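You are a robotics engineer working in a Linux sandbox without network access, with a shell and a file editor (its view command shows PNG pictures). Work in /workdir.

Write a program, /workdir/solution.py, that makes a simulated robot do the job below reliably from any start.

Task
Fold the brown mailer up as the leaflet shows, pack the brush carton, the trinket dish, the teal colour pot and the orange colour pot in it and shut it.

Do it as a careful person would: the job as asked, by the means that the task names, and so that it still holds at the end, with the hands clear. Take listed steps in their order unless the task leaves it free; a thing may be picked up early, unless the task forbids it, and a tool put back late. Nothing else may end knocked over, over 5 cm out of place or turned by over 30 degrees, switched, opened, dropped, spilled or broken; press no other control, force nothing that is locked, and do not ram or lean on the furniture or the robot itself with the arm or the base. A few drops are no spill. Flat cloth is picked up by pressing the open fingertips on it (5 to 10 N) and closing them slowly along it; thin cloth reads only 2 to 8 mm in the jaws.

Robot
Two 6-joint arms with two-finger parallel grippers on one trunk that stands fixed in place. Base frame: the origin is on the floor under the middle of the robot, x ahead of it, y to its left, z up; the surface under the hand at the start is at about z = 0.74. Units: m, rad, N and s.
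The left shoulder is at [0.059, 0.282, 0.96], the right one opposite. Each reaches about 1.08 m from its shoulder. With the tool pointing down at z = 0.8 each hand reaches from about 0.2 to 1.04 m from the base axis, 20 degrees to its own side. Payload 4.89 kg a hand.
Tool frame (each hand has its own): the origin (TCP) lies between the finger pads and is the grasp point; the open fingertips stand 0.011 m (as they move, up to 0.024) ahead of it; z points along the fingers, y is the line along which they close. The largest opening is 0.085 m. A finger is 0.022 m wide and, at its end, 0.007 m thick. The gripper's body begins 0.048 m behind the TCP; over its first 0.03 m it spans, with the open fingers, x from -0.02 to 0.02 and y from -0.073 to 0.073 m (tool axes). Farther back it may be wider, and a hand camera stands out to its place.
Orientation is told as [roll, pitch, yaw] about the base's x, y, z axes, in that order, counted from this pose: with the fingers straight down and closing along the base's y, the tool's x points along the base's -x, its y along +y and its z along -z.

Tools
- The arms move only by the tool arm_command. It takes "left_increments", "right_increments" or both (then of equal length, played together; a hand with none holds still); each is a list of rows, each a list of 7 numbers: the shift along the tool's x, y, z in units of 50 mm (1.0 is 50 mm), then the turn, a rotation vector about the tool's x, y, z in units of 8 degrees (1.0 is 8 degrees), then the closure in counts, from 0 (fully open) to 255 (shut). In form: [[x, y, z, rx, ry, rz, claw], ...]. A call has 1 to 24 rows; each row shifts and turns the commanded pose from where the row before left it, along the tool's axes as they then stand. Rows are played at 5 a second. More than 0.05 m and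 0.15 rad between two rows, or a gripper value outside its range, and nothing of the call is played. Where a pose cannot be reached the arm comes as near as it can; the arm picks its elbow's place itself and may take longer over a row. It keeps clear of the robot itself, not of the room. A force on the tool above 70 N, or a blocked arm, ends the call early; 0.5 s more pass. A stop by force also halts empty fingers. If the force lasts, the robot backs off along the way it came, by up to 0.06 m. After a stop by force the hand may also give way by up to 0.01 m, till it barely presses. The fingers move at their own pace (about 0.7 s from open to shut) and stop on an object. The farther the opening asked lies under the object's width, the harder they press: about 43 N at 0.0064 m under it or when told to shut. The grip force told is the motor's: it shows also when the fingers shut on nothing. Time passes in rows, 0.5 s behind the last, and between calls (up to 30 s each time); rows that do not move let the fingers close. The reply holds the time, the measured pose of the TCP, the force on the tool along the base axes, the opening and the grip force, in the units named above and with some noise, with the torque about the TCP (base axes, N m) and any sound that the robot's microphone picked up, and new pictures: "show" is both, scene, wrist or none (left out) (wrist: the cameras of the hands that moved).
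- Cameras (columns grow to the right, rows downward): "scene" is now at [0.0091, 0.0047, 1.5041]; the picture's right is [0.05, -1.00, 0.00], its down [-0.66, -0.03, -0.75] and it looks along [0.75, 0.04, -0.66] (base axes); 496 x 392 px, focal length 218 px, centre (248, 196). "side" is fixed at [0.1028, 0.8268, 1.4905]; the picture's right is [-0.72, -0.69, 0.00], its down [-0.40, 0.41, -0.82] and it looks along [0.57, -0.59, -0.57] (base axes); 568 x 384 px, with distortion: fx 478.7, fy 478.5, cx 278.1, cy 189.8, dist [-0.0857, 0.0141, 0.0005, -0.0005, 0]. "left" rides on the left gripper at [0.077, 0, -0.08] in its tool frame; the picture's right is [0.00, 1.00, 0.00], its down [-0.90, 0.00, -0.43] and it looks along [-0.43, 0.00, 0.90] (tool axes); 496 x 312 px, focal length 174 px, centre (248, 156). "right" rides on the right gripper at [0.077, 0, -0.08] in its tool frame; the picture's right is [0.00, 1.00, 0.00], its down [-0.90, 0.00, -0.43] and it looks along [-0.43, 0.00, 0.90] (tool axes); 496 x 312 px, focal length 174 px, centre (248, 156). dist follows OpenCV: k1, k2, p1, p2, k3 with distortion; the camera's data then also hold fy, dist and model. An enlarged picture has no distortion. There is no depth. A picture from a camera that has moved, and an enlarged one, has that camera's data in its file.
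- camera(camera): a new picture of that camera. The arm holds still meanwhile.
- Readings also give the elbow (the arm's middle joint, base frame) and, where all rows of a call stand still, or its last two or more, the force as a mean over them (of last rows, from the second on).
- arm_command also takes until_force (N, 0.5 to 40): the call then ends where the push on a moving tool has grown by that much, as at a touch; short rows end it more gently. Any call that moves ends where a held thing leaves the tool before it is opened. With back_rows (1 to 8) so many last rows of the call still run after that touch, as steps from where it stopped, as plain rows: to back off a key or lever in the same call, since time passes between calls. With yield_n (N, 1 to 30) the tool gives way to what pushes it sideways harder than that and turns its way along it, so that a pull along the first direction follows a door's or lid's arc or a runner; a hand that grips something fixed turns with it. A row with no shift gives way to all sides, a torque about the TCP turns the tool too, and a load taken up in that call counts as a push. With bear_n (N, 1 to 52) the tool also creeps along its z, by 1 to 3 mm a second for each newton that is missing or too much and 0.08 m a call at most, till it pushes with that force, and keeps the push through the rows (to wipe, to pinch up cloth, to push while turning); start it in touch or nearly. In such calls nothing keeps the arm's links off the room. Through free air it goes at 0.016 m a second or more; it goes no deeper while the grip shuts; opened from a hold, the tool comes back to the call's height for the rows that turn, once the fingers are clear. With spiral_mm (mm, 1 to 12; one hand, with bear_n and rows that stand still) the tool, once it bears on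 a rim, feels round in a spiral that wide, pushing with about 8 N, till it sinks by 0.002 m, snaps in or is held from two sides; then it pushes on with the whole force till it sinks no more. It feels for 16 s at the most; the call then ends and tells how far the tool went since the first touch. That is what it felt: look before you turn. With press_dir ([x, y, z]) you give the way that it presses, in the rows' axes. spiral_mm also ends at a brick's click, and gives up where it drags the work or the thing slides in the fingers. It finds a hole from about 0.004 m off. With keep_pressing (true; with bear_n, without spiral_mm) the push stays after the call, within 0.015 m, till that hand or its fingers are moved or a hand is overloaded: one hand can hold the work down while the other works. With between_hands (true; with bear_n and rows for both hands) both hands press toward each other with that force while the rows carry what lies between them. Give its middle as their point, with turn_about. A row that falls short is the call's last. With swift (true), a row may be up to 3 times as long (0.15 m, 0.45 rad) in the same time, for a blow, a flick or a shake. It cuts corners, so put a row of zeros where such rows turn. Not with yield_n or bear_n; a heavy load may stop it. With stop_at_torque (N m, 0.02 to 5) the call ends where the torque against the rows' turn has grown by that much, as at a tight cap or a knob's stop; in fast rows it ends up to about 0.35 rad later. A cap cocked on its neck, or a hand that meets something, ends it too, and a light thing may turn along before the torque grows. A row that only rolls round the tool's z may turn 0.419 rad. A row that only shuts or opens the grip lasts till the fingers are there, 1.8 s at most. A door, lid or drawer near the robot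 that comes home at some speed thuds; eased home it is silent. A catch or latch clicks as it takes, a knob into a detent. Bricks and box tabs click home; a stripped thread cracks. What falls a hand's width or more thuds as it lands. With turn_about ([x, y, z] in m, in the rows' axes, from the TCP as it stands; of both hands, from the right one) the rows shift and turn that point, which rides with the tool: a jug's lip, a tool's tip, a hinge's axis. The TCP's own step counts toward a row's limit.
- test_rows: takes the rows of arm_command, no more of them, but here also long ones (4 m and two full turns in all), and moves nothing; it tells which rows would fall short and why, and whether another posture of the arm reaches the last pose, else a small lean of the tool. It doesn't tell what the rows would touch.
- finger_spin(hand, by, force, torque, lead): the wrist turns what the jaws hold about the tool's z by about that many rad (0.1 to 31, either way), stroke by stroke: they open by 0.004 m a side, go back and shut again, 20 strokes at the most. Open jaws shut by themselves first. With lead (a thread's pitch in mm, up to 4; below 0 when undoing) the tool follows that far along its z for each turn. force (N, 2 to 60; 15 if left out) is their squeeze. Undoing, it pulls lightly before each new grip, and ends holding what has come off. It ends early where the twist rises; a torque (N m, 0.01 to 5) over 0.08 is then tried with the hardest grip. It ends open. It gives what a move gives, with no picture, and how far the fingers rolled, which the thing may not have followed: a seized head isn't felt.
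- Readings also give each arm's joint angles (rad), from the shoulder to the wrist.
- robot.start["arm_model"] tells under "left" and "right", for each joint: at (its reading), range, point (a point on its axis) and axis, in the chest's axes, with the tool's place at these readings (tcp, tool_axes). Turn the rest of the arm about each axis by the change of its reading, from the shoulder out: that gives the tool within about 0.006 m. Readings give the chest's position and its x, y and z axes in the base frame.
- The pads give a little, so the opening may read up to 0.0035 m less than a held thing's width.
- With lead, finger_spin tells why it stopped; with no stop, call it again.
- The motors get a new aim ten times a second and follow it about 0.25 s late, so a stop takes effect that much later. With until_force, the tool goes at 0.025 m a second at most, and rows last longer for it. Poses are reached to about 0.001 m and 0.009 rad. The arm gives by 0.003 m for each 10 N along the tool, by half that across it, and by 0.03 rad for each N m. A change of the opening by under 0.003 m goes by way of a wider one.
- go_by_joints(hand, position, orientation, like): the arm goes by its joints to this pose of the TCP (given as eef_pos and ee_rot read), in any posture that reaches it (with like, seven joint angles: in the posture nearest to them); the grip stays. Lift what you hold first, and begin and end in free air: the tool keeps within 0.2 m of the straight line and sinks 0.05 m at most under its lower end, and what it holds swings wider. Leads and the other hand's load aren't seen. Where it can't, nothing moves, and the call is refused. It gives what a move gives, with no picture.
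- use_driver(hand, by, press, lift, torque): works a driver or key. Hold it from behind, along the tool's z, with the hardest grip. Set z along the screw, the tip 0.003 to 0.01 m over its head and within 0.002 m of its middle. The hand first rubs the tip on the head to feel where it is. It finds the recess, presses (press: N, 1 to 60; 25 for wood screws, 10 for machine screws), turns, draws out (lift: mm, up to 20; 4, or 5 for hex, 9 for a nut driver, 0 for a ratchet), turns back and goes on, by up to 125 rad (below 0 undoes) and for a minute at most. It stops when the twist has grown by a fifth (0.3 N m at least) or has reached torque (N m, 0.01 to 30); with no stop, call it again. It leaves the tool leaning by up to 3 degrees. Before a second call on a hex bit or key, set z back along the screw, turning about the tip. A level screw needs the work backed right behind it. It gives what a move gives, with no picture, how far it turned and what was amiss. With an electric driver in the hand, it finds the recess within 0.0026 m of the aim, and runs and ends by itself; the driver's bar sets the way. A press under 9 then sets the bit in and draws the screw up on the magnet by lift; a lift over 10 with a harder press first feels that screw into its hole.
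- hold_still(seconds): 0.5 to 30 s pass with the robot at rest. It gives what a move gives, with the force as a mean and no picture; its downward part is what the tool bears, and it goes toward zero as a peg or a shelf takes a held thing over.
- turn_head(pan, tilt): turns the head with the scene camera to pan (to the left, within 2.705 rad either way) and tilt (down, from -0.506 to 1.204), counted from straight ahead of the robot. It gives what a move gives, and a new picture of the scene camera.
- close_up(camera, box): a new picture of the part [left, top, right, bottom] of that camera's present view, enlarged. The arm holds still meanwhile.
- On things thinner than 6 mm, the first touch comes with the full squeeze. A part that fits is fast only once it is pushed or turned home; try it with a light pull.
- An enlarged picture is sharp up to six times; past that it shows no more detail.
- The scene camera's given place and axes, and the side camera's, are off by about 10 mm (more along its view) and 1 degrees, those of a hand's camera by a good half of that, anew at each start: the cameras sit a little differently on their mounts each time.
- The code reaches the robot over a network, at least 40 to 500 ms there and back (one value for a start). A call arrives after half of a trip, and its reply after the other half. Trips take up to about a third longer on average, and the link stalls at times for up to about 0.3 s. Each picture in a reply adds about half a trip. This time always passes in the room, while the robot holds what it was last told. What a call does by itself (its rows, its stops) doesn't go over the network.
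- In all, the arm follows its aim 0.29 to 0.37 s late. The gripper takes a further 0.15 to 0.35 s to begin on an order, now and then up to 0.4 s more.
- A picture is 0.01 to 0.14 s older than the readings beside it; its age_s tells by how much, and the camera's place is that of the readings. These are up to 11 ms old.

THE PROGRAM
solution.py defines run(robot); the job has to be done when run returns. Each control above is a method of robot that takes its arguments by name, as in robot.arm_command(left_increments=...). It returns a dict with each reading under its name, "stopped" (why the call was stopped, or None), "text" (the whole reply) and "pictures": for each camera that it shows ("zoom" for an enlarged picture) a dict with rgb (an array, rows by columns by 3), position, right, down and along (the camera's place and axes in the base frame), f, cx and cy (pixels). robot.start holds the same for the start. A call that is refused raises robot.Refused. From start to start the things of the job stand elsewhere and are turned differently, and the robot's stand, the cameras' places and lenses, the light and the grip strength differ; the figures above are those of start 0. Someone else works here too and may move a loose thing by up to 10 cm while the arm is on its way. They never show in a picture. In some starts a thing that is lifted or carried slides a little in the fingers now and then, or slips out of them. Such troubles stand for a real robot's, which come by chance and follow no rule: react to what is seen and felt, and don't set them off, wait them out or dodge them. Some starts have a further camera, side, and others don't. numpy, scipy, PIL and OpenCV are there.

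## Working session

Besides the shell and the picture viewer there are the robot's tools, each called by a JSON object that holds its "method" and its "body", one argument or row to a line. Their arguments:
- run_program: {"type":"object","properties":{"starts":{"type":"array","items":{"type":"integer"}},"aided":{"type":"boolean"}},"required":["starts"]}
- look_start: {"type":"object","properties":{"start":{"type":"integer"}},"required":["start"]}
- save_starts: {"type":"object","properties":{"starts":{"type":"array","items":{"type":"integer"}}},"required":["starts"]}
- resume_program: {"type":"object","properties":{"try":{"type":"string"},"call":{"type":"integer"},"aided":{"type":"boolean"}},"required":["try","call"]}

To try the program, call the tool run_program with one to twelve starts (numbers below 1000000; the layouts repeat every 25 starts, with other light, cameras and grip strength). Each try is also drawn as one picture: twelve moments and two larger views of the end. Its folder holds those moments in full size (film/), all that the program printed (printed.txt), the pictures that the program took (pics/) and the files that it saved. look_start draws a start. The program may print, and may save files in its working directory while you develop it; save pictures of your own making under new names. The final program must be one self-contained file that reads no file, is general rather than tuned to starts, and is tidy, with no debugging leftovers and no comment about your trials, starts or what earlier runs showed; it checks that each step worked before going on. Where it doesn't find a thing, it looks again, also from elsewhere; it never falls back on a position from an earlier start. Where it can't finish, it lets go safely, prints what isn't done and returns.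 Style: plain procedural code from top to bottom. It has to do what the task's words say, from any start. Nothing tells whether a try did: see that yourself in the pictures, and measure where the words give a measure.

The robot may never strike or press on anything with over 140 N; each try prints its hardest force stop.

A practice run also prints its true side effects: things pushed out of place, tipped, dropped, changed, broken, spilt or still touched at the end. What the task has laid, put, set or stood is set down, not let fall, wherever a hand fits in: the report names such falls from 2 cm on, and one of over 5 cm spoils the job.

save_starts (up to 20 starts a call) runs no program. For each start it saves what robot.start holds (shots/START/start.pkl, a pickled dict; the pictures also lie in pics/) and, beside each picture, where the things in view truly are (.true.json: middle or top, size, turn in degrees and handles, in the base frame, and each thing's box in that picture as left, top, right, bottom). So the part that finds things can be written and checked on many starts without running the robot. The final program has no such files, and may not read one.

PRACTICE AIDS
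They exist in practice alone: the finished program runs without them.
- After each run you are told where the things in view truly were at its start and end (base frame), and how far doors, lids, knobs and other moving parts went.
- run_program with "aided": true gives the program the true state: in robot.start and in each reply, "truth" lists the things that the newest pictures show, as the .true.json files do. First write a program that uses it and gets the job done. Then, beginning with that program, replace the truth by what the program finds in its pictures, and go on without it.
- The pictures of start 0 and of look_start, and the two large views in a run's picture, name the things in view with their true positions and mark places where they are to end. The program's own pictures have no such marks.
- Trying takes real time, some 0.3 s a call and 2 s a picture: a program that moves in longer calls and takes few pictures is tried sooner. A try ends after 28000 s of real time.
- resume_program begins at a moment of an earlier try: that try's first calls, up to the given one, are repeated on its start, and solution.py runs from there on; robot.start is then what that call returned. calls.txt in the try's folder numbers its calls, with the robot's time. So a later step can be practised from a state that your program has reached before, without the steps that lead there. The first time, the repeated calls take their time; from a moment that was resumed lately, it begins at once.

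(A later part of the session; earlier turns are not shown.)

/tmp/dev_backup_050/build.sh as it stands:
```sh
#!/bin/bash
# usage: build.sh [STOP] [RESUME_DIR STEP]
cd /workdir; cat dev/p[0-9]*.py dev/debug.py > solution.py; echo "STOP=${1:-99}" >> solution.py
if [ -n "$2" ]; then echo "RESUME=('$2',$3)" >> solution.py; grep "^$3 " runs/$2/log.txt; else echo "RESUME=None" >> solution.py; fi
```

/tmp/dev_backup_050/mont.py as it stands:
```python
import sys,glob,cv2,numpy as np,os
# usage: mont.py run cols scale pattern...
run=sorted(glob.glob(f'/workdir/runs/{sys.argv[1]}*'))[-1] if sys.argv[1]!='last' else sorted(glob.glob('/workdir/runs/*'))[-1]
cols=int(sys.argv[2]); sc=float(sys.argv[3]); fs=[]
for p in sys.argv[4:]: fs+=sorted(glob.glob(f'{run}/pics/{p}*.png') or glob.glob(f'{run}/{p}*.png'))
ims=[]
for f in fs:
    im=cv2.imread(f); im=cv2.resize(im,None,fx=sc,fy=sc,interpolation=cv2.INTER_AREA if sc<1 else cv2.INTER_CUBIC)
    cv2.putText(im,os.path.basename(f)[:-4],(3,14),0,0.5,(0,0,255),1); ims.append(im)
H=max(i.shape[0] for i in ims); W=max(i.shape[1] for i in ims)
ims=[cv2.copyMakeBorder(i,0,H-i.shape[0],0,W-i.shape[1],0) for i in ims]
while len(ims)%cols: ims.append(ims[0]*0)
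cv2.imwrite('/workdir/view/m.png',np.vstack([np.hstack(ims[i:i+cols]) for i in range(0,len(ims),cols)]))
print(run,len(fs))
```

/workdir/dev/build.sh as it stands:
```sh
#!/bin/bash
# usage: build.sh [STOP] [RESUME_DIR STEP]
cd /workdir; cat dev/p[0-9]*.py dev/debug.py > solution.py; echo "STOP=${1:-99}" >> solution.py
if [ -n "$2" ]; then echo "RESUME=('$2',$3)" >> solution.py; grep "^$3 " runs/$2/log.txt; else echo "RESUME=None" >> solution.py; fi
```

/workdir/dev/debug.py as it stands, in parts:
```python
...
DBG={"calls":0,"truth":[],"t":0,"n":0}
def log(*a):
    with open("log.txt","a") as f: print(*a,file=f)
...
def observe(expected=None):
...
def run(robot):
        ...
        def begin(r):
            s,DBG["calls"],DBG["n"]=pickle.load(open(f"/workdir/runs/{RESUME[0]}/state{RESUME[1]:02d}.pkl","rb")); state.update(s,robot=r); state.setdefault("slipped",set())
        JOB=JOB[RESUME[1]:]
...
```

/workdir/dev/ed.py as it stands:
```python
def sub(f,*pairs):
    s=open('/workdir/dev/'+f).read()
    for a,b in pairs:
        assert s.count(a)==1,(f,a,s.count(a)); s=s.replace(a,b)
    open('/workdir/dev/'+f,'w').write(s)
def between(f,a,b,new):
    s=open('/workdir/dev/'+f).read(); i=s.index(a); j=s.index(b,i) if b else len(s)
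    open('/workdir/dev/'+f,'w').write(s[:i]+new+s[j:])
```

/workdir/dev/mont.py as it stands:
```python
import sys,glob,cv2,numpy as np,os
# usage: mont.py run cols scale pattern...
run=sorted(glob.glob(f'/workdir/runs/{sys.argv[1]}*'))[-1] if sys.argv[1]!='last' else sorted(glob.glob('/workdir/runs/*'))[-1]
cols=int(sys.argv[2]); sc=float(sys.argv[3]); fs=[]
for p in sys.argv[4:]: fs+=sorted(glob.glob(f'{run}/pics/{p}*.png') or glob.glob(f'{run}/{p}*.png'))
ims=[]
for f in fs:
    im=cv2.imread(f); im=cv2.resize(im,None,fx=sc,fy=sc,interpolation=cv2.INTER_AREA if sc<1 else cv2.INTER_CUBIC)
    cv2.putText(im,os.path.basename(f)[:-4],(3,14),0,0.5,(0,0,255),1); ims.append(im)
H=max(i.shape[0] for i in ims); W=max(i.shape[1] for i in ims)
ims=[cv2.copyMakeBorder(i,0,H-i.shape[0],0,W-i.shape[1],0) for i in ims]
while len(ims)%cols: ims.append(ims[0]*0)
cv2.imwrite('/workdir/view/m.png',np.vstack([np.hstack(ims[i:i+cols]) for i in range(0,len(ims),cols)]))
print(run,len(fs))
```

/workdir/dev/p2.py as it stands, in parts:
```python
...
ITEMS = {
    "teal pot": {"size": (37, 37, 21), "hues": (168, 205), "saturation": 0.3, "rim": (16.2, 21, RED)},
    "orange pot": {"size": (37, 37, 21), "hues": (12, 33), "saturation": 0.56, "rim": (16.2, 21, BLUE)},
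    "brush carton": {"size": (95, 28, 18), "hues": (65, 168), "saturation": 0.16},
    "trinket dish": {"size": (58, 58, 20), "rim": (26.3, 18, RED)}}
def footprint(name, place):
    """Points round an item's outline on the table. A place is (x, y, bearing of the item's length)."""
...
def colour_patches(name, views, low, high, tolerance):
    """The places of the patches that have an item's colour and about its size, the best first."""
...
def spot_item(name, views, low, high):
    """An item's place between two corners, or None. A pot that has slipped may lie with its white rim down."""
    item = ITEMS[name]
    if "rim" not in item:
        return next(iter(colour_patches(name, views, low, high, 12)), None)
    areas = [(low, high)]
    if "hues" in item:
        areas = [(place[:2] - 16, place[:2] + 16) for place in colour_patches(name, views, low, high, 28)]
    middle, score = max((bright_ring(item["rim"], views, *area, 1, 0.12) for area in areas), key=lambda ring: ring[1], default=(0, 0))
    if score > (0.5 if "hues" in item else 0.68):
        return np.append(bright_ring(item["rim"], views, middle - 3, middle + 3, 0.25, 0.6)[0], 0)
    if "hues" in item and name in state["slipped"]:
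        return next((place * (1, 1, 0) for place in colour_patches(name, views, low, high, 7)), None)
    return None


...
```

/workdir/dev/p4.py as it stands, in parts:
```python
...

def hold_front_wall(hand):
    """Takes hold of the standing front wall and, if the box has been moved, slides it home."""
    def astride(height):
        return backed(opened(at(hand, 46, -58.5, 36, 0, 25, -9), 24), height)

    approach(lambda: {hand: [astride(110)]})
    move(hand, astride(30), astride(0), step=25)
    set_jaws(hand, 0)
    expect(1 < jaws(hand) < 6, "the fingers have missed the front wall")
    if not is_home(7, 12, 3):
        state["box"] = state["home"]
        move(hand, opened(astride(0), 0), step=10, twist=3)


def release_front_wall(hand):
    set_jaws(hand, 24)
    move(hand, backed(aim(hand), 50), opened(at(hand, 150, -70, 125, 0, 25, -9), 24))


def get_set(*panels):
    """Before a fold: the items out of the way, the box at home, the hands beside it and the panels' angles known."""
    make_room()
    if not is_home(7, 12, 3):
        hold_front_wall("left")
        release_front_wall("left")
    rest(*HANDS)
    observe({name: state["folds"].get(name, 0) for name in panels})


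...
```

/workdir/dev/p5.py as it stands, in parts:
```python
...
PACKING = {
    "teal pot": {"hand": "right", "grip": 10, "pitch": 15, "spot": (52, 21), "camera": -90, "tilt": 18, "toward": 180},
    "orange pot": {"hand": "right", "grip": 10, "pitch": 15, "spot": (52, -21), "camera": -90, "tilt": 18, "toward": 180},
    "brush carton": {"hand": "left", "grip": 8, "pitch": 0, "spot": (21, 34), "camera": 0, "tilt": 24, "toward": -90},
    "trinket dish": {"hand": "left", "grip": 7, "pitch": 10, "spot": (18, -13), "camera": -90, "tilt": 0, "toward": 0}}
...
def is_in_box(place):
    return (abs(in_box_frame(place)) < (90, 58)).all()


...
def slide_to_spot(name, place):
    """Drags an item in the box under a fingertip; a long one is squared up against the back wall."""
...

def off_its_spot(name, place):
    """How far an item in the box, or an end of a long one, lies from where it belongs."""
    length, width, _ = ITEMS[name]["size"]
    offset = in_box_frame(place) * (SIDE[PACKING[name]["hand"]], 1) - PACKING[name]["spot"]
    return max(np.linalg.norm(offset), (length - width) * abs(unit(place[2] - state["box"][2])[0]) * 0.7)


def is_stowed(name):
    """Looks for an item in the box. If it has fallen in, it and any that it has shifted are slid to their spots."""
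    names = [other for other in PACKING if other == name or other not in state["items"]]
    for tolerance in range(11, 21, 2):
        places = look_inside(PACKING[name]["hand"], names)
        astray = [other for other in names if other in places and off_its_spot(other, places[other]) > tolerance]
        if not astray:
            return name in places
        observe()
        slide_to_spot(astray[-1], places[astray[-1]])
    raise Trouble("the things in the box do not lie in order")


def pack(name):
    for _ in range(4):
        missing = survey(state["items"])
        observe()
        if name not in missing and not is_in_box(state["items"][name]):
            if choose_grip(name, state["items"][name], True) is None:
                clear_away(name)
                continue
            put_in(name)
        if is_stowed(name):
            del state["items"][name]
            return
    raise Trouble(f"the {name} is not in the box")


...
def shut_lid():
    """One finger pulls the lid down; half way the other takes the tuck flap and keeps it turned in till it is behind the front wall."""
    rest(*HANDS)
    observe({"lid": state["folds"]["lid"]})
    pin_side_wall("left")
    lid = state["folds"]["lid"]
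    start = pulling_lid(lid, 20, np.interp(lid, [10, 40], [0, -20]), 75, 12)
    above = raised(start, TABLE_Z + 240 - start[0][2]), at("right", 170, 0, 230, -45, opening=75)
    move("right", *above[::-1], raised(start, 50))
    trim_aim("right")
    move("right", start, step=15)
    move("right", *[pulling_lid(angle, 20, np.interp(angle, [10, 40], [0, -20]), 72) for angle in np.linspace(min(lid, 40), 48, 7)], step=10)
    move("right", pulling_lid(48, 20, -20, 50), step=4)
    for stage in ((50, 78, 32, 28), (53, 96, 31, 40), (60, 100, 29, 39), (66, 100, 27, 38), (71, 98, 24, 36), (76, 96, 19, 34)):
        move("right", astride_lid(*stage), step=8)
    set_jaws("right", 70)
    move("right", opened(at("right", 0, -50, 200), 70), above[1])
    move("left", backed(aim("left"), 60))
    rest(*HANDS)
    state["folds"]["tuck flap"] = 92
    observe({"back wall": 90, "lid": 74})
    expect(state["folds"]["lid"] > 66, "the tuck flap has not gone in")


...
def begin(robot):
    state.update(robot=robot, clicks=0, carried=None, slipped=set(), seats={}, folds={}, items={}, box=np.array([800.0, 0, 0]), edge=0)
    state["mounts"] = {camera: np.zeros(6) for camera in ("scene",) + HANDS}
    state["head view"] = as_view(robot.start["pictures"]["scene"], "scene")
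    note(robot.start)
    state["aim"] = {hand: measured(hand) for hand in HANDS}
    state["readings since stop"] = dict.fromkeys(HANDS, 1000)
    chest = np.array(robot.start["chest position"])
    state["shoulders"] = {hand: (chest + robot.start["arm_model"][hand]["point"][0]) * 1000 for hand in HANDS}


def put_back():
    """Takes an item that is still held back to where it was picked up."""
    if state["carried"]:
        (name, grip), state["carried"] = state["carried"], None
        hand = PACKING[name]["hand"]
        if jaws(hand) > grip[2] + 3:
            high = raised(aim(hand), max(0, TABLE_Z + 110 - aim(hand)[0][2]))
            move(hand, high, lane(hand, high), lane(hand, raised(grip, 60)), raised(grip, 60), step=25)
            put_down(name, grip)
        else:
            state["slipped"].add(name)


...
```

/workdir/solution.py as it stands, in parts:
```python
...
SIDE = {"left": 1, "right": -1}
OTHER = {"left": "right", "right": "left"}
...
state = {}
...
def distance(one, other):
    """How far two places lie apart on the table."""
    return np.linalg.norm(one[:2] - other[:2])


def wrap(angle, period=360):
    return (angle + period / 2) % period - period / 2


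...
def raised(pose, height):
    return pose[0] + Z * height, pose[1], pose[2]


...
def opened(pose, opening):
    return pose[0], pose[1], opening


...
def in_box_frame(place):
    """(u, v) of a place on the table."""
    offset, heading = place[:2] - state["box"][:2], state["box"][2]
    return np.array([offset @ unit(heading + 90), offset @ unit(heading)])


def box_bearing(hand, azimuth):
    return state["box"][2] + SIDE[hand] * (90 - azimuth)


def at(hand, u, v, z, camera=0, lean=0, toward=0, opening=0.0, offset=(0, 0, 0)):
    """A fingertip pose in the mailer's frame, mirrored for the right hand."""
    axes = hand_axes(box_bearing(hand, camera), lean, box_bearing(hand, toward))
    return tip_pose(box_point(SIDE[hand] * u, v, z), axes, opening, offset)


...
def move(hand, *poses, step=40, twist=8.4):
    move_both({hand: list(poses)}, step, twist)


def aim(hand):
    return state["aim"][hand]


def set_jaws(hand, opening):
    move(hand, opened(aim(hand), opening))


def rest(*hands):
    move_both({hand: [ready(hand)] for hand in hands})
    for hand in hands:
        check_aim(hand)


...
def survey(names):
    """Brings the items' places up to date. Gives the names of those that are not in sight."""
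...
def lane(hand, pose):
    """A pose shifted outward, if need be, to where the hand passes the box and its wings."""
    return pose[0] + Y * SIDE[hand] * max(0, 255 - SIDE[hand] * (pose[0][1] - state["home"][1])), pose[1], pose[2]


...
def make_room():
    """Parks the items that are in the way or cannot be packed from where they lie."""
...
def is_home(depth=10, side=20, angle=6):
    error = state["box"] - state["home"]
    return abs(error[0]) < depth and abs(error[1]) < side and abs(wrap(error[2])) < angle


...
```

View /workdir/view/m.png

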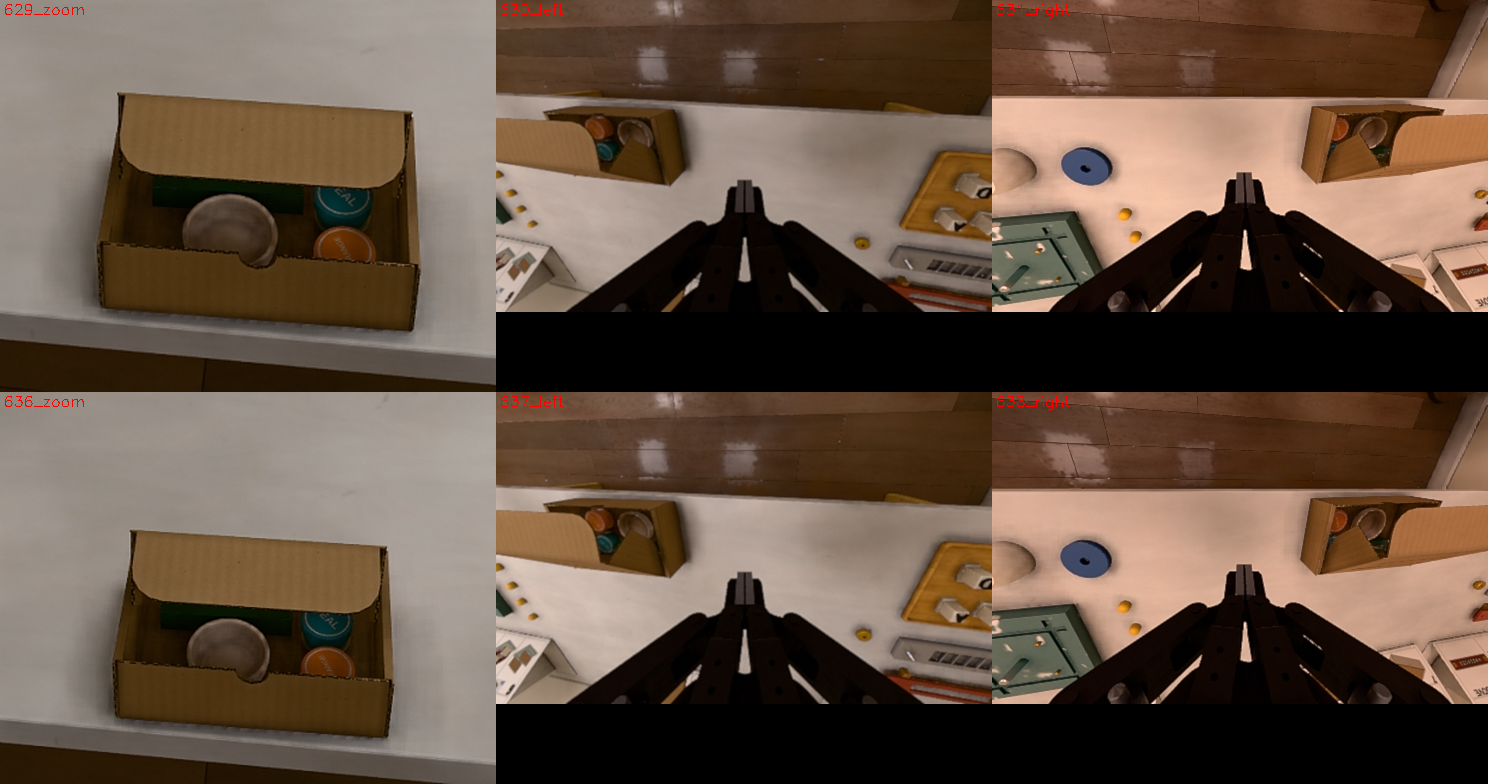

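```bash
cd /workdir; dev/build.sh 18 067_start14 17; echo "LIDWATCH=('shut_lid',); MAXFAIL=0" >> solution.py; cat dev/lt.sh; sed -n '544,547p' runs/067_start14/calls.txt
```

```text
17 shut_lid #545 t836
17 shut_lid #579 t890
grep -v "MM" /workdir/runs/$1/log.txt | sed -e 's/  */ /g' -e 's/ [lr]w=9.//g' -e 's/ [fb]w=8.//g' | cut -c1-150
544 836.3 s camera
545 836.5 s camera
546 837.8 s arm_command
547 837.9 s close_up
```

{"method": "resume_program", "body": {
  "try": "067_start14",
  "call": 545,
  "aided": true
}}

```text
start 14: the program ran to its end; ended at 887 s after 56 calls; force stops 0; side effects: none; picture: runs/068_start14/film.png
truly, at the start (base frame, m): brown mailer middle [0.78, 0.056, 0.741], turned -125.0 degrees; brush carton middle [0.736, 0.318, 0.749], turned -109.0 degrees; brown mailer inside top [0.783, 0.054, 0.742], turned -125.0 degrees; trinket dish middle [0.903, 0.287, 0.75], turned 160.0 degrees; colour pot middle [0.731, -0.207, 0.75], turned -135.0 degrees; colour pot middle [0.925, -0.235, 0.75], turned 27.0 degrees; brown mailer right inner wall middle [0.677, -0.087, 0.741], turned to 0.0 degrees (shut 90.0, open 0.0); letter d block middle [0.68, 0.555, 0.76], turned 94.0 degrees; brown mailer right wall top middle [0.694, -0.064, 0.741], turned to 0.0 degrees (shut 90.0, open 0.0); brown mailer left front ear middle [0.779, 0.195, 0.741], turned to -0.0 degrees (shut 90.0, open 0.0); brown mailer right outer wall middle [0.711, -0.04, 0.741], turned to 0.0 degrees (shut 90.0, open 0.0); brown mailer front wall middle [0.712, 0.104, 0.741], turned to 0.0 degrees (shut 90.0, open 0.0); brown mailer right front ear middle [0.648, 0.011, 0.741], turned to -0.0 degrees (shut 90.0, open 0.0); letter a block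 middle [0.74, 0.555, 0.76], turned -85.0 degrees; pouring collar middle [0.69, -0.4, 0.746], turned -90.0 degrees; letter e block middle [0.68, 0.605, 0.76], turned -93.0 degrees
truly, at the end (base frame, m): brown mailer middle [0.66, 0.034, 0.741], turned -89.0 degrees; brush carton middle [0.694, 0.056, 0.751], turned 92.0 degrees; brown mailer inside top [0.664, 0.034, 0.742], turned -89.0 degrees; trinket dish middle [0.649, 0.052, 0.752], turned 161.0 degrees; colour pot middle [0.682, -0.016, 0.752], turned -135.0 degrees; colour pot middle [0.64, -0.018, 0.752], turned 28.0 degrees; brown mailer right wall top middle [0.662, -0.055, 0.795], turned to 87.4 degrees (shut 90.0, open 0.0); brown mailer left wall top middle [0.659, 0.122, 0.795], turned to 87.3 degrees (shut 90.0, open 0.0); brown mailer right lid wing middle [0.66, -0.047, 0.79], turned to 95.4 degrees (shut 90.0, open 0.0); brown mailer left lid wing middle [0.657, 0.115, 0.79], turned to 93.5 degrees (shut 90.0, open 0.0); brown mailer right outer wall middle [0.662, -0.057, 0.768], turned to 89.5 degrees (shut 90.0, open 0.0); brown mailer right front ear middle [0.629, -0.056, 0.768], turned to 89.5 degrees (shut 90.0, open 0.0); brown mailer left outer wall middle [0.659, 0.125, 0.768], turned to 89.5 degrees (shut 90.0, open 0.0); brown mailer left front ear middle [0.626, 0.122, 0.768], turned to 89.5 degrees (shut 90.0, open 0.0); brown mailer right inner wall middle [0.662, -0.052, 0.769], turned to 91.8 degrees (shut 90.0, open 0.0); brown mailer left inner wall middle [0.659, 0.12, 0.769], turned to 91.9 degrees (shut 90.0, open 0.0)
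truly, parts that move: brown mailer right inner wall turns from 90 (shut) to 0 (open) degrees: 0 at the start, 0 to 93.6 on the way, 91.8 at the end; brown mailer right wall top turns from 90 (shut) to 0 (open) degrees: 0 at the start, 0 to 102.1 on the way, 87.4 at the end; brown mailer left front ear turns from 90 (shut) to 0 (open) degrees: -0 at the start, -48.6 to 166.6 on the way, 89.5 at the end; brown mailer right outer wall turns from 90 (shut) to 0 (open) degrees: 0 at the start, -0.1 to 90.8 on the way, 89.5 at the end; brown mailer front wall turns from 90 (shut) to 0 (open) degrees: 0 at the start, 0 to 157.6 on the way, 86.1 at the end; brown mailer right front ear turns from 90 (shut) to 0 (open) degrees: -0 at the start, -48.6 to 166.4 on the way, 89.5 at the end; brown mailer back wall turns from 90 (shut) to 0 (open) degrees: -0 at the start, -0 to 156 on the way, 87.9 at the end; brown mailer right back ear turns from 90 (shut) to 0 (open) degrees: 0 at the start, -43.5 to 164.2 on the way, 89.5 at the end
```

```bash
cd /workdir; sh dev/lt.sh 068_start14
```

```text
17 shut_lid #545 t0
 o55 #549 shut_lid s0.92 [660. 34. 1.1] e[ 0.3 -0. 0.2] lid=-1
 o56 #553 approach s0.91 [660.3 34. 1.1] e[ 0.4 -0.1 -0.1]
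 trim left [-2.2 0.8 0.9] [-2.2 0.9 1. ]
 shut_li:1491 #560 r box[-0.4 0.1 0.1] R d[-1.6 -1. 2.5] f[ 0.1 -0.2 -0.3] w74.8/75 L f[-2.6 -0.3 22.4] tf=56 lid=1
 trim right [-1.6 -1. 2.5] [-0.9 -0.8 1.9]
 shut_li:1493 #564 r box[-0.4 0.1 0.1] R d[ 0.1 -0.7 0.2] f[ 0.1 -0.3 0. ] w74.8/75 L f[-3.8 1.5 22.4] tf=56 lid=1
 shut_li:1494 #567 r box[-0.4 0.1 0.1] R d[-0.1 -0.3 -0.1] f[-0.2 0.4 0.5] w72.1/72 L f[-2.6 1.8 21.9] tf=56 lid=50
 shut_li:1495 #570 r box[-0.2 0. -0.2] R d[-0.2 -0.4 -1.4] f[-0.1 -0.2 1.1] w50.4/50 L f[-2.1 0.5 22.5] tf=55 lid=50
 shut_li:1497 #573 r box[-0.2 0. -0.2] R d[ 0.1 -0.3 -0.7] f[-0.8 0.2 1.4] w48.2/48 L f[-2.4 1.9 21.5] tf=80 lid=52
 shut_li:1497 #576 r box[-0.2 0. -0.2] R d[-0.4 -0.4 -0.6] f[-1.1 -0.3 1. ] w50.2/49 L f[-1.8 1.5 21. ] tf=97 lid=55
 shut_li:1497 #579 r box[-0.2 0. -0.2] R d[-0.4 -0.5 -0.7] f[-1. 2. 0.9] w47.2/46 L f[-2.1 1.5 20.4] tf=101 lid=62
 shut_li:1497 #582 r box[-0.2 0. -0.2] R d[-0.6 -1. -0.2] f[-2.1 -0.1 0.6] w44.9/44 L f[-0.5 1.7 21.5] tf=100 lid=68
 shut_li:1497 #585 r box[-0.2 0. -0.2] R d[ 0.1 -0.3 -0.7] f[-1.9 -1.2 1.1] w42.7/42 L f[-0.8 0.8 21.2] tf=100 lid=73
 shut_li:1497 #588 r box[-0.2 0. -0.2] R d[ 0.3 -0.7 -0.6] f[-0.9 -0.7 0.9] w40.4/39 L f[-0.8 1.5 20.9] tf=99 lid=77
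 shut_li:1498 #591 r box[-0.2 -0.3 -0.3] R d[ 0.3 -0.7 -0.7] f[-0.3 0. 0.4] w70.9/70 L f[-0.6 1.1 21.2] tf=95 lid=78
 shut_li:1499 #594 r box[-0.2 -0.2 -0.2] R d[-0.4 0.5 0.2] f[ 0.4 -0.5 1. ] w75.6/75 L f[-0.6 1.7 21.6] lid=78 tf=95
 shut_li:1500 #597 l box[-0.2 -0.2 -0.2] R d[ 0.8 0.7 -0.1] f[-0.2 -0.7 -0.4] w75.6/75 L f[-0.3 -0.9 -0.3] lid=78 tf=95
 o57 #601 shut_lid s0.92 [661. 33.6 0.9] e[ 0.7 -0.1 -0.1] lid=77
18 press_lid #601 t886
end 886.3
```

```bash
cd /workdir; python3 - <<'E'
import sys; sys.path.insert(0,'dev')
from ed import *
sub('dev/p5.py',("""    for stage in ((50, 78, 32, 28), (53, 96, 31, 40), (60, 100, 29, 39), (66, 100, 27, 38), (71, 98, 24, 36), (76, 96, 19, 34)):
""","""    for stage in ((50, 78, 32, 28), (53, 96, 31, 40), (60, 100, 29, 39), (66, 100, 27, 38), (71, 98, 24, 36), (76, 96, 19, 34), (80, 94, 13, 32)):
"""))
E
grep -n "80, 94" dev/p5.py; dev/build.sh 14 061_start16 10; echo "MAXFAIL=9; DROP={'teal pot':[100],'orange pot':[90],'brush carton':[108],'trinket dish':[98]}" >> solution.py; cat dev/pk.sh
```

```text
10 pack('teal pot',) #329 t512
grep -v "^  o\|trim\|XX\|  pick" /workdir/runs/$1/log.txt | sed -e 's/  */ /g' -e "s/'foot_top_z.*//" -e 's/; the commanded.*//' | cut -c1-170Traceback (most recent call last):
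  File "<stdin>", line 3, in <module>
  File "/workdir/dev/ed.py", line 2, in sub
    s=open('/workdir/dev/'+f).read()
      ~~~~^^^^^^^^^^^^^^^^^^^
FileNotFoundError: [Errno 2] No such file or directory: '/workdir/dev/dev/p5.py'
```

{"method": "resume_program", "body": {
  "try": "061_start16",
  "call": 329,
  "aided": true
}}

```text
start 16: the program ran to its end; ended at 781 s after 212 calls; force stops 0; side effects: none; picture: runs/069_start16/film.png
truly, at the start (base frame, m): brown mailer middle [0.704, -0.083, 0.741], turned -89.0 degrees; brush carton middle [0.694, 0.261, 0.749], turned -156.0 degrees; brown mailer inside top [0.708, -0.083, 0.742], turned -89.0 degrees; trinket dish middle [0.912, 0.156, 0.75], turned 25.0 degrees; colour pot middle [0.976, -0.249, 0.75], turned -16.0 degrees; colour pot middle [0.851, -0.302, 0.75], turned 145.0 degrees; letter d block middle [0.68, 0.405, 0.76], turned 94.0 degrees; letter a block middle [0.74, 0.405, 0.76], turned -85.0 degrees; letter e block middle [0.68, 0.455, 0.76], turned -93.0 degrees; brown mailer left inner wall middle [0.701, 0.093, 0.741], turned to 0.0 degrees (shut 90.0, open 0.0); brass thumb nut middle [0.83, 0.315, 0.746], turned -90.0 degrees; letter m block middle [0.74, 0.455, 0.76], turned -92.0 degrees; brown mailer left wall top middle [0.701, 0.064, 0.741], turned to 0.0 degrees (shut 90.0, open 0.0); letter h block middle [0.68, 0.505, 0.76], turned -87.0 degrees; brown mailer left front ear middle [0.62, 0.028, 0.741], turned to -0.0 degrees (shut 90.0, open 0.0); brown mailer left outer wall middle [0.702, 0.035, 0.741], turned to -0.0 degrees (shut 90.0, open 0.0)
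truly, at the end (base frame, m): brown mailer middle [0.662, -0.059, 0.741], turned -90.0 degrees; brush carton middle [0.694, 0.261, 0.749], turned -156.0 degrees; brown mailer inside top [0.666, -0.06, 0.742], turned -90.0 degrees; trinket dish middle [0.912, 0.156, 0.75], turned 25.0 degrees; colour pot middle [0.687, -0.104, 0.752], turned -99.0 degrees; colour pot middle [0.661, -0.162, 0.758], turned -179.0 degrees; letter e block middle [0.68, 0.455, 0.76], turned -93.0 degrees; letter d block middle [0.68, 0.405, 0.76], turned 94.0 degrees; letter h block middle [0.68, 0.505, 0.76], turned -87.0 degrees; letter a block middle [0.68, 0.555, 0.76], turned -94.0 degrees; type tray middle [0.71, 0.505, 0.745], turned -90.0 degrees; pouring collar middle [0.69, -0.55, 0.746], turned -90.0 degrees; letter m block middle [0.74, 0.455, 0.76], turned -92.0 degrees; letter a block middle [0.74, 0.405, 0.76], turned -85.0 degrees; letter k block middle [0.74, 0.505, 0.76], turned -86.0 degrees; letter d block middle [0.74, 0.555, 0.76], turned 87.0 degrees
truly, parts that move: brown mailer left inner wall turns from 90 (shut) to 0 (open) degrees: 0 at the start, 0 to 90.4 on the way, 90.4 at the end; brown mailer left wall top turns from 90 (shut) to 0 (open) degrees: 0 at the start, 0 to 88.8 on the way, 88.8 at the end; brown mailer left front ear turns from 90 (shut) to 0 (open) degrees: -0 at the start, -0 to 89.4 on the way, 89.4 at the end; brown mailer left outer wall turns from 90 (shut) to 0 (open) degrees: -0 at the start, -0 to 89.5 on the way, 89.5 at the end; brown mailer right lid wing turns from 90 (shut) to 0 (open) degrees: 0.1 at the start, 0.1 to 0.1 on the way, 0.1 at the end; brown mailer left lid wing turns from 90 (shut) to 0 (open) degrees: 0.7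 at the start, 0.7 to 0.7 on the way, 0.7 at the end; brown mailer right wall top turns from 90 (shut) to 0 (open) degrees: 87.5 at the start, 87.5 to 88.2 on the way, 88.2 at the end; brown mailer right outer wall turns from 90 (shut) to 0 (open) degrees: 89.5 at the start, 89.5 to 89.5 on the way, 89.5 at the end
pack: dropped
pack: dropped
pack: the orange pot is not where it was
pack: the orange pot cannot be gripped where it is
pack: the orange pot is not where it was
Not done: pack orange pot; pack brush carton; pack trinket dish; fold wing left; fold wing right; fold tuck flap; shut lid; press lid; step aside
```

```bash
cd /workdir; python3 - <<'E'
import sys; sys.path.insert(0,'dev')
from ed import *
sub('p5.py',("""    for stage in ((50, 78, 32, 28), (53, 96, 31, 40), (60, 100, 29, 39), (66, 100, 27, 38), (71, 98, 24, 36), (76, 96, 19, 34)):
""","""    for stage in ((50, 78, 32, 28), (53, 96, 31, 40), (60, 100, 29, 39), (66, 100, 27, 38), (71, 98, 24, 36), (76, 96, 19, 34), (80, 94, 13, 32)):
"""))
E
grep -n "80, 94" dev/p5.py; sh dev/pk.sh 069_start16; ls runs/069_start16/pics | grep png | tail -40 | tr '\n' ' '
```

```text
198:    for stage in ((50, 78, 32, 28), (53, 96, 31, 40), (60, 100, 29, 39), (66, 100, 27, 38), (71, 98, 24, 36), (76, 96, 19, 34), (80, 94, 13, 32)):
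10 pack('teal pot',) #329 t0
 MM #347 colour pot now at [ 659. -161. 750.] {'yaw': -23.0, 'tilt': 180, 
 DD dropped teal pot 100 | td[194 251 10] cp[-121 -5 10]t180
 TT dropped
10 pack('teal pot',) #355 t545
 in tp[-50 23] | td[194 251 10] cp[-49 23 12]t180
11 pack('orange pot',) #381 t581
 MM #399 colour pot now at [ 658. -150. 758.] {'yaw': 131.0, 'tilt': 41, 
 DD dropped orange pot 90 | td[194 251 10] cp[-49 23 12]t180 cp[-110 -6 18]t41
 TT dropped
11 pack('orange pot',) #407 t611
 PP park orange pot [ 663.1 -151.6 0. ]
 TT the orange pot is not where it was
11 pack('orange pot',) #434 t639
 SS stray []
 in tp[-48 24] | td[202 251 10] cp[-47 24 12]t180 cp[-102 -2 18]t90
 MM #502 colour pot now at [ 661. -159. 758.] {'yaw': -179.0, 'tilt': 90, 
 TT the orange pot cannot be gripped where it is
11 pack('orange pot',) #515 t742
 PP park orange pot [654.6 380.9 0. ]
 TT the orange pot is not where it was
end 781.2
472_right.png 474_right.png 476_right.png 479_right.png 486_zoom.png 487_zoom.png 488_zoom.png 491_left.png 495_left.png 499_right.png 504_right.png 506_zoom.png 507_left.png 508_right.png 511_right.png 514_right.png 517_zoom.png 518_zoom.png 519_zoom.png 522_left.png 526_left.png 530_right.png 533_zoom.png 534_left.png 535_right.png 538_right.png 540_right.png 546_right.png 552_right.png 558_right.png 570_zoom.png 571_zoom.png 572_zoom.png 575_left.png 579_left.png 581_zoom.png 582_left.png 583_right.png 587_right.png 589_right.png 
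```

```bash
cd /workdir; cat runs/069_start16/log.txt | sed -n '/^11 pack.*#407/,$p' | cut -c1-160; ls runs/069_start16/pics | grep png | tr '\n' ' ' | cut -c500-1300; python3 dev/mont.py 069_start16 3 1 472_r 479_r 487_z 506_z 508_r 511_r
```

```text
11 pack('orange pot',) #407 t611
  o40 #414 pack s0.85 [662.8 -39.    0.3] e[ 0.8 -0.   0.3]
   PP park orange pot [ 663.1 -151.6    0. ]
   TT the orange pot is not where it was
11 pack('orange pot',) #434 t639
  o41 #457 pack s0.91 [662.1 -47.7   0.3] e[1.1 0.3 0.3]
   SS stray []
  in tp[-48  24] | td[202 251  10] cp[-47  24  12]t180 cp[-102   -2   18]t90
  o42 #483 pack s0.84 [662.1 -47.7   0.4] e[1.1 0.3 0.4]
   MM #502 colour pot now at [ 661. -159.  758.] {'yaw': -179.0, 'tilt': 90, 'foot_top_z': [0.733, 0.783]}
   XX #510 the orange pot cannot be gripped where it is [0.0, 56.9] [0.  0.5 0.3] [-0.1 -0.2 -0.7]
   TT the orange pot cannot be gripped where it is
11 pack('orange pot',) #515 t742
  o43 #530 pack s0.86 [663.2 -59.4  -0.3] e[ 1.2 -0.4 -0.3]
   PP park orange pot [654.6 380.9   0. ]
   TT the orange pot is not where it was
end 781.2
m.png 462_left.png 463_right.png 466_right.png 472_right.png 474_right.png 476_right.png 479_right.png 486_zoom.png 487_zoom.png 488_zoom.png 491_left.png 495_left.png 499_right.png 504_right.png 506_zoom.png 507_left.png 508_right.png 511_right.png 514_right.png 517_zoom.png 518_zoom.png 519_zoom.png 522_left.png 526_left.png 530_right.png 533_zoom.png 534_left.png 535_right.png 538_right.png 540_right.png 546_right.png 552_right.png 558_right.png 570_zoom.png 571_zoom.png 572_zoom.png 575_left.png 579_left.png 581_zoom.png 582_left.png 583_right.png 587_right.png 589_right.png 
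/workdir/runs/069_start16 6
```

View /workdir/view/m.png

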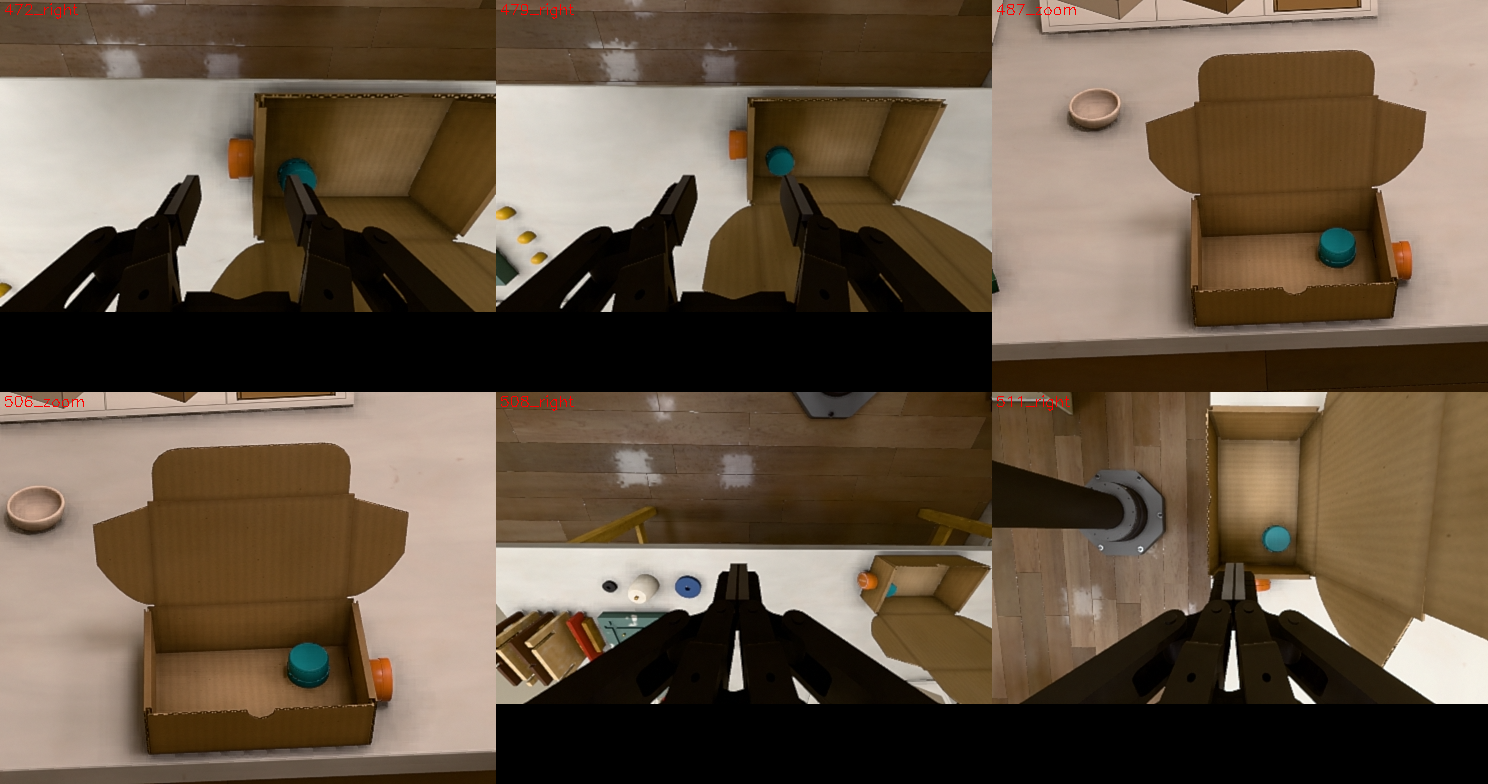

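```bash
cd /workdir; ls -d runs/0[4-6]*_start* | wc -l; grep -l "pack(" runs/*/log.txt | wc -l; grep -B2 -A4 "slipped out\|!!.*\(carry\|put_in\|put_down\|park\)" runs/*/log.txt | grep -v "^--" | sed -e 's/  */ /g' -e 's/log.txt.//' -e 's/runs.//' | cut -c1-190 | head -70
```

```text
60
35
045_start0/9 pack('teal pot',) #256 t0
045_start0/ !! #273 pack:1163 stopped in row 16 (right hand): the held thing left the tool; the commanded pose is now the measured one
045_start0/ XX #273 what the hand held has slipped out [0.0, 29.1] [0. 0.3 1. ] [-0.2 0.5 -0.9]
045_start0/ TT what the hand held has slipped out
045_start0/9 pack('teal pot',) #277 t492
045_start0/ o22 #289 pack s0.89 [664.1 1.8 2.5] e[ 1. -0.1 0.3] (rw 5) (fw 86)
045_start0/10 pack('orange pot',) #299 t523
045_start0/ o23 #311 pack s0.91 [664. 2.1 2.3] e[0.8 0.2 0.1] (rw 5) (fw 86)
046_start2/1 make_room #33 t52
046_start2/ o2 #40 make_room s0.98 [772.1 -11.4 -1.3] e[ 0.1 -0.4 -0.3]
046_start2/ !! #62 park:851 right hand out of reach, approached as far as the arm can: row 3 (row 3: joint 3 at its end (1 is at the shoulder); short by 0.03 m and 0.0 rad)
046_start2/ XX #62 a pose is out of reach [0.0, 46.4] [ 0.1 -0.1 1.1] [ 0.1 -0.8 0.1]
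046_start2/ TT a pose is out of reach
046_start2/ !! #64 let_go:1301 right hand out of reach, approached as far as the arm can: row 4 (row 4: joint 3 at its end (1 is at the shoulder); short by 0.015 m and 0.0 rad)
046_start2/ XX #64 a pose is out of reach [0.0, 46.4] [ 0.6 0.4 -0.4] [-0.9 0. -0.1]
046_start8/ o25 #333 pack s0.80 [620. 7.5 -24.6] e[-0. 0.2 0.3] (fw 86)
046_start8/ !! #334 pack:1169 heard: thud, thud
046_start8/ !! #337 put_down:796 heard: thud, thud
046_start8/ in | cp[ -74.5 -84.7 -730. ]
046_start8/ XX #343 the orange pot is not in the box [0.2, 0.0] [-0.3 -0.3 0.4] [ 0.6 0.2 -0.8]
046_start8/ TT the orange pot is not in the box
046_start8/10 pack('orange pot',) #345 t651
061_start14/ pick brush carton [736.9 318.9 70.6] cam -109 z31 w27.4
061_start14/ o41 #414 put_in s0.96 [658.3 30.9 0.1] e[ 0.4 -0.2 -0.1] (fw 86)
061_start14/ !! #415 put_in:1308 stopped in row 12 (left hand): the held thing left the tool; the commanded pose is now the measured one
061_start14/ XX #415 what the hand held has slipped out [19.4, 0.2] [-0.8 -0.3 0.9] [-0.3 -1.2 -0.6]
061_start14/ TT what the hand held has slipped out
061_start14/12 pack('brush carton',) #420 t635
061_start14/ o42 #427 pack s0.92 [657.9 30.8 0.2] e[-0.1 -0.2 0.2]
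061_start14/13 pack('trinket dish',) #427 t636
061_start14/ o43 #434 pack s0.92 [657.9 30.8 0.2] e[-0.1 -0.2 0.2]
061_start17/ o43 #457 pack s0.91 [660.1 2.4 0.8] e[ 1.1 -0.6 -0.2]
061_start17/ pick teal pot [ 820.4 -277.6 0. ] cam 180 z31 w36.5
061_start17/ !! #463 carry:831 stopped in row 8 (right hand): the held thing left the tool; the commanded pose is now the measured one
061_start17/ XX #463 what the hand held has slipped out [0.0, 29.5] [-0.1 0.3 -0.4] [0.3 0. 0.1]
061_start17/ TT what the hand held has slipped out
061_start17/10 pack('teal pot',) #468 t752
061_start17/ o44 #475 pack s0.93 [659.9 2.5 0.9] e[ 0.9 -0.5 -0.1]
061_start17/ MM #479 colour pot now at [ 771. -193. 750.] {'yaw': -36.0, 'tilt': 0, 'foot_top_z': [0.74, 0.761]}
061_start17/ pick teal pot [ 770.4 -193.6 0. ] cam -150 z31 w36.3
061_start6/ o42 #428 pack s0.89 [712.7 -38.1 2.6] e[ 0.7 -0.1 -0.4]
061_start6/ pick orange pot [ 766.9 -436.2 0. ] cam 180 z31 w36.7
061_start6/ !! #434 carry:831 stopped in row 9 (right hand): the held thing left the tool; the commanded pose is now the measured one
061_start6/ XX #434 what the hand held has slipped out [0.1, 29.2] [-0.4 -0.6 -0.7] [-0.4 -1. 0.1]
061_start6/ TT what the hand held has slipped out
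061_start6/11 pack('orange pot',) #439 t849
061_start6/ o43 #446 pack s0.90 [712.5 -38.3 2.6] e[ 0.5 -0.3 -0.4]
061_start6/ pick orange pot [ 766.1 -419.4 0. ] cam 180 z31 w36.8
061_start6/ o44 #455 put_in s0.90 [712.6 -38.4 2.6] e[ 0.5 -0.3 -0.5] (rw 9) (fw 87)
```

```bash
cd /workdir; cp -r dev dev_bak_069; python3 - <<'E'
import sys; sys.path.insert(0,'dev')
from ed import *
sub('p2.py',('''        return next((place * (1, 1, 0) for place in colour_patches(name, views, low, high, 7)), None)
''','''        places = colour_patches(name, views, low, high, 7)
        return next((place * (1, 1, 0) for place in places if distance(place, state["slipped"][name]) < 220), None)
'''))
sub('p4.py',('''def hold_front_wall(hand):
    """Takes hold of the standing front wall and, if the box has been moved, slides it home."""
''','''def hold_front_wall(hand, shift=0):
    """Takes hold of the standing front wall and slides the box home, or so far to the hand's side of that."""
'''),('''    if not is_home(7, 12, 3):
        state["box"] = state["home"]
        move(hand, opened(astride(0), 0), step=10, twist=3)
''','''    if shift or not is_home(7, 12, 3):
        state["box"] = state["home"] + Y * SIDE[hand] * shift
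        move(hand, opened(astride(0), 0), step=10, twist=3)
'''),('''def get_set(*panels):
    """Before a fold: the items out of the way, the box at home, the hands beside it and the panels' angles known."""
    make_room()
    if not is_home(7, 12, 3):
        hold_front_wall("left")
        release_front_wall("left")
''','''def slide_box(hand, shift=0):
    if shift or not is_home(7, 12, 3):
        hold_front_wall(hand, shift)
        release_front_wall(hand)


def get_set(*panels):
    """Before a fold: the items out of the way, the box at home, the hands beside it and the panels' angles known."""
    make_room()
    slide_box("left")
'''))
sub('p5.py',('''def off_its_spot(''','''def draw_in(name, place):
    """Takes a long item that leans on a side wall between the fingers and draws it in, so that it sinks flat."""
    hand, width = PACKING[name]["hand"], ITEMS[name]["size"][1]
    u, v = in_box_frame(place) * (SIDE[hand], 1)
    camera = -SIDE[hand] * wrap(place[2] - box_bearing(hand, 0), 180)
    start = at(hand, u, v, 22, camera, 10, -90, width + 22)
    move(hand, lane(hand, raised(start, 120)), raised(start, 120))
    move(hand, start, step=15)
    set_jaws(hand, width - 8)
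    move(hand, at(hand, 17, v, 16, camera, 10, -90, width - 8), step=8)
    set_jaws(hand, width + 15)
    move(hand, raised(aim(hand), 120))
    rest(hand)


def off_its_spot('''),('''        slide_to_spot(astray[-1], places[astray[-1]])
''','''        stray, place = astray[-1], places[astray[-1]]
        leaning = stray == "brush carton" and max(abs(in_box_frame(point)[0]) for point in footprint(stray, place)) > 93
        (draw_in if leaning else slide_to_spot)(stray, place)
'''),('''def pack(name):
    for _ in range(4):
        missing = survey(state["items"])
        observe()
        if name not in missing and not is_in_box(state["items"][name]):
''','''def lies_free(name):
    """Whether an item lies neither in the box nor close beside it."""
    return all((abs(in_box_frame(point)) > (115, 80)).any() for point in footprint(name, state["items"][name]))


def pack(name):
    """Puts an item in the box. If it slips and comes to lean on the outside, the box is drawn away from it."""
    hand = PACKING[name]["hand"]
    for _ in range(4):
        missing = survey(state["items"])
        observe()
        if name not in missing and lies_free(name):
'''),('''            del state["items"][name]
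            return
    raise''','''            slide_box(hand)
            del state["items"][name]
            return
        slide_box(OTHER[hand], 45)
    raise'''),('slipped=set()','slipped={}'),('''state["slipped"].add(name)''','''state["slipped"][name] = aim(hand)[0]'''))
sub('debug.py',('state.setdefault("slipped",set())','state["slipped"]={}'),('DROP={}','''_draw=draw_in
def draw_in(name,place):
    log("   SS draw in",name,f"#{DBG['calls']}"); _draw(name,place)
DROP={}'''))
E
dev/build.sh 14 061_start16 10; echo "MAXFAIL=9; DROP={'teal pot':[86],'orange pot':[90],'brush carton':[108,65],'trinket dish':[98]}" >> solution.py; python3 -c "import ast;ast.parse(open('solution.py').read())"
```

```text
10 pack('teal pot',) #329 t512
```

{"method": "resume_program", "body": {
  "try": "061_start16",
  "call": 329,
  "aided": true
}}

```text
start 16: the program ran to its end; ended at 1331 s after 576 calls; force stops 0; side effects: kit teal was dropped, not set down; kit orange was dropped, not set down; colour pot was let fall 6 cm into its place; colour pot was let fall 6 cm into its place; picture: runs/070_start16/film.png
truly, at the start (base frame, m): brown mailer middle [0.704, -0.083, 0.741], turned -89.0 degrees; brush carton middle [0.694, 0.261, 0.749], turned -156.0 degrees; brown mailer inside top [0.708, -0.083, 0.742], turned -89.0 degrees; trinket dish middle [0.912, 0.156, 0.75], turned 25.0 degrees; colour pot middle [0.976, -0.249, 0.75], turned -16.0 degrees; colour pot middle [0.851, -0.302, 0.75], turned 145.0 degrees; letter d block middle [0.68, 0.405, 0.76], turned 94.0 degrees; letter a block middle [0.74, 0.405, 0.76], turned -85.0 degrees; letter e block middle [0.68, 0.455, 0.76], turned -93.0 degrees; brown mailer left inner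 wall middle [0.701, 0.093, 0.741], turned to 0.0 degrees (shut 90.0, open 0.0); brass thumb nut middle [0.83, 0.315, 0.746], turned -90.0 degrees; letter m block middle [0.74, 0.455, 0.76], turned -92.0 degrees; brown mailer left wall top middle [0.701, 0.064, 0.741], turned to 0.0 degrees (shut 90.0, open 0.0); letter h block middle [0.68, 0.505, 0.76], turned -87.0 degrees; brown mailer left front ear middle [0.62, 0.028, 0.741], turned to -0.0 degrees (shut 90.0, open 0.0); brown mailer left outer wall middle [0.702, 0.035, 0.741], turned to -0.0 degrees (shut 90.0, open 0.0)
truly, at the end (base frame, m): brown mailer middle [0.66, 0.006, 0.741], turned -89.0 degrees; brush carton middle [0.694, 0.261, 0.749], turned -156.0 degrees; brown mailer inside top [0.664, 0.006, 0.742], turned -89.0 degrees; trinket dish middle [0.912, 0.156, 0.75], turned 25.0 degrees; colour pot middle [0.681, -0.053, 0.752], turned 20.0 degrees; colour pot middle [0.641, -0.153, 0.758], turned 178.0 degrees; letter e block middle [0.68, 0.455, 0.76], turned -93.0 degrees; letter d block middle [0.68, 0.405, 0.76], turned 94.0 degrees; letter h block middle [0.68, 0.505, 0.76], turned -87.0 degrees; letter a block middle [0.68, 0.555, 0.76], turned -94.0 degrees; pouring collar middle [0.69, -0.55, 0.746], turned -90.0 degrees; type tray middle [0.71, 0.505, 0.745], turned -90.0 degrees; letter m block middle [0.74, 0.455, 0.76], turned -92.0 degrees; letter a block middle [0.74, 0.405, 0.76], turned -85.0 degrees; letter k block middle [0.74, 0.505, 0.76], turned -86.0 degrees; letter d block middle [0.74, 0.555, 0.76], turned 87.0 degrees
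truly, parts that move: brown mailer left inner wall turns from 90 (shut) to 0 (open) degrees: 0 at the start, 0 to 90.4 on the way, 90.3 at the end; brown mailer left wall top turns from 90 (shut) to 0 (open) degrees: 0 at the start, 0 to 88.9 on the way, 88.9 at the end; brown mailer left front ear turns from 90 (shut) to 0 (open) degrees: -0 at the start, -0 to 91.1 on the way, 89.5 at the end; brown mailer left outer wall turns from 90 (shut) to 0 (open) degrees: -0 at the start, -0 to 90.5 on the way, 89.5 at the end; brown mailer right lid wing turns from 90 (shut) to 0 (open) degrees: 0.1 at the start, 0.1 to 0.1 on the way, 0.1 at the end; brown mailer left lid wing turns from 90 (shut) to 0 (open) degrees: 0.7 at the start, 0.7 to 0.7 on the way, 0.7 at the end; brown mailer right wall top turns from 90 (shut) to 0 (open) degrees: 87.5 at the start, 87.1 to 87.5 on the way, 87.1 at the end; brown mailer right outer wall turns from 90 (shut) to 0 (open) degrees: 89.5 at the start, 89.5 to 89.5 on the way, 89.5 at the end
pack: dropped
pack: dropped
pack: the orange pot is not in the box
pack: the orange pot is not in the box
pack: the orange pot is not in the box
Not done: pack orange pot; pack brush carton; pack trinket dish; fold wing left; fold wing right; fold tuck flap; shut lid; press lid; step aside
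```

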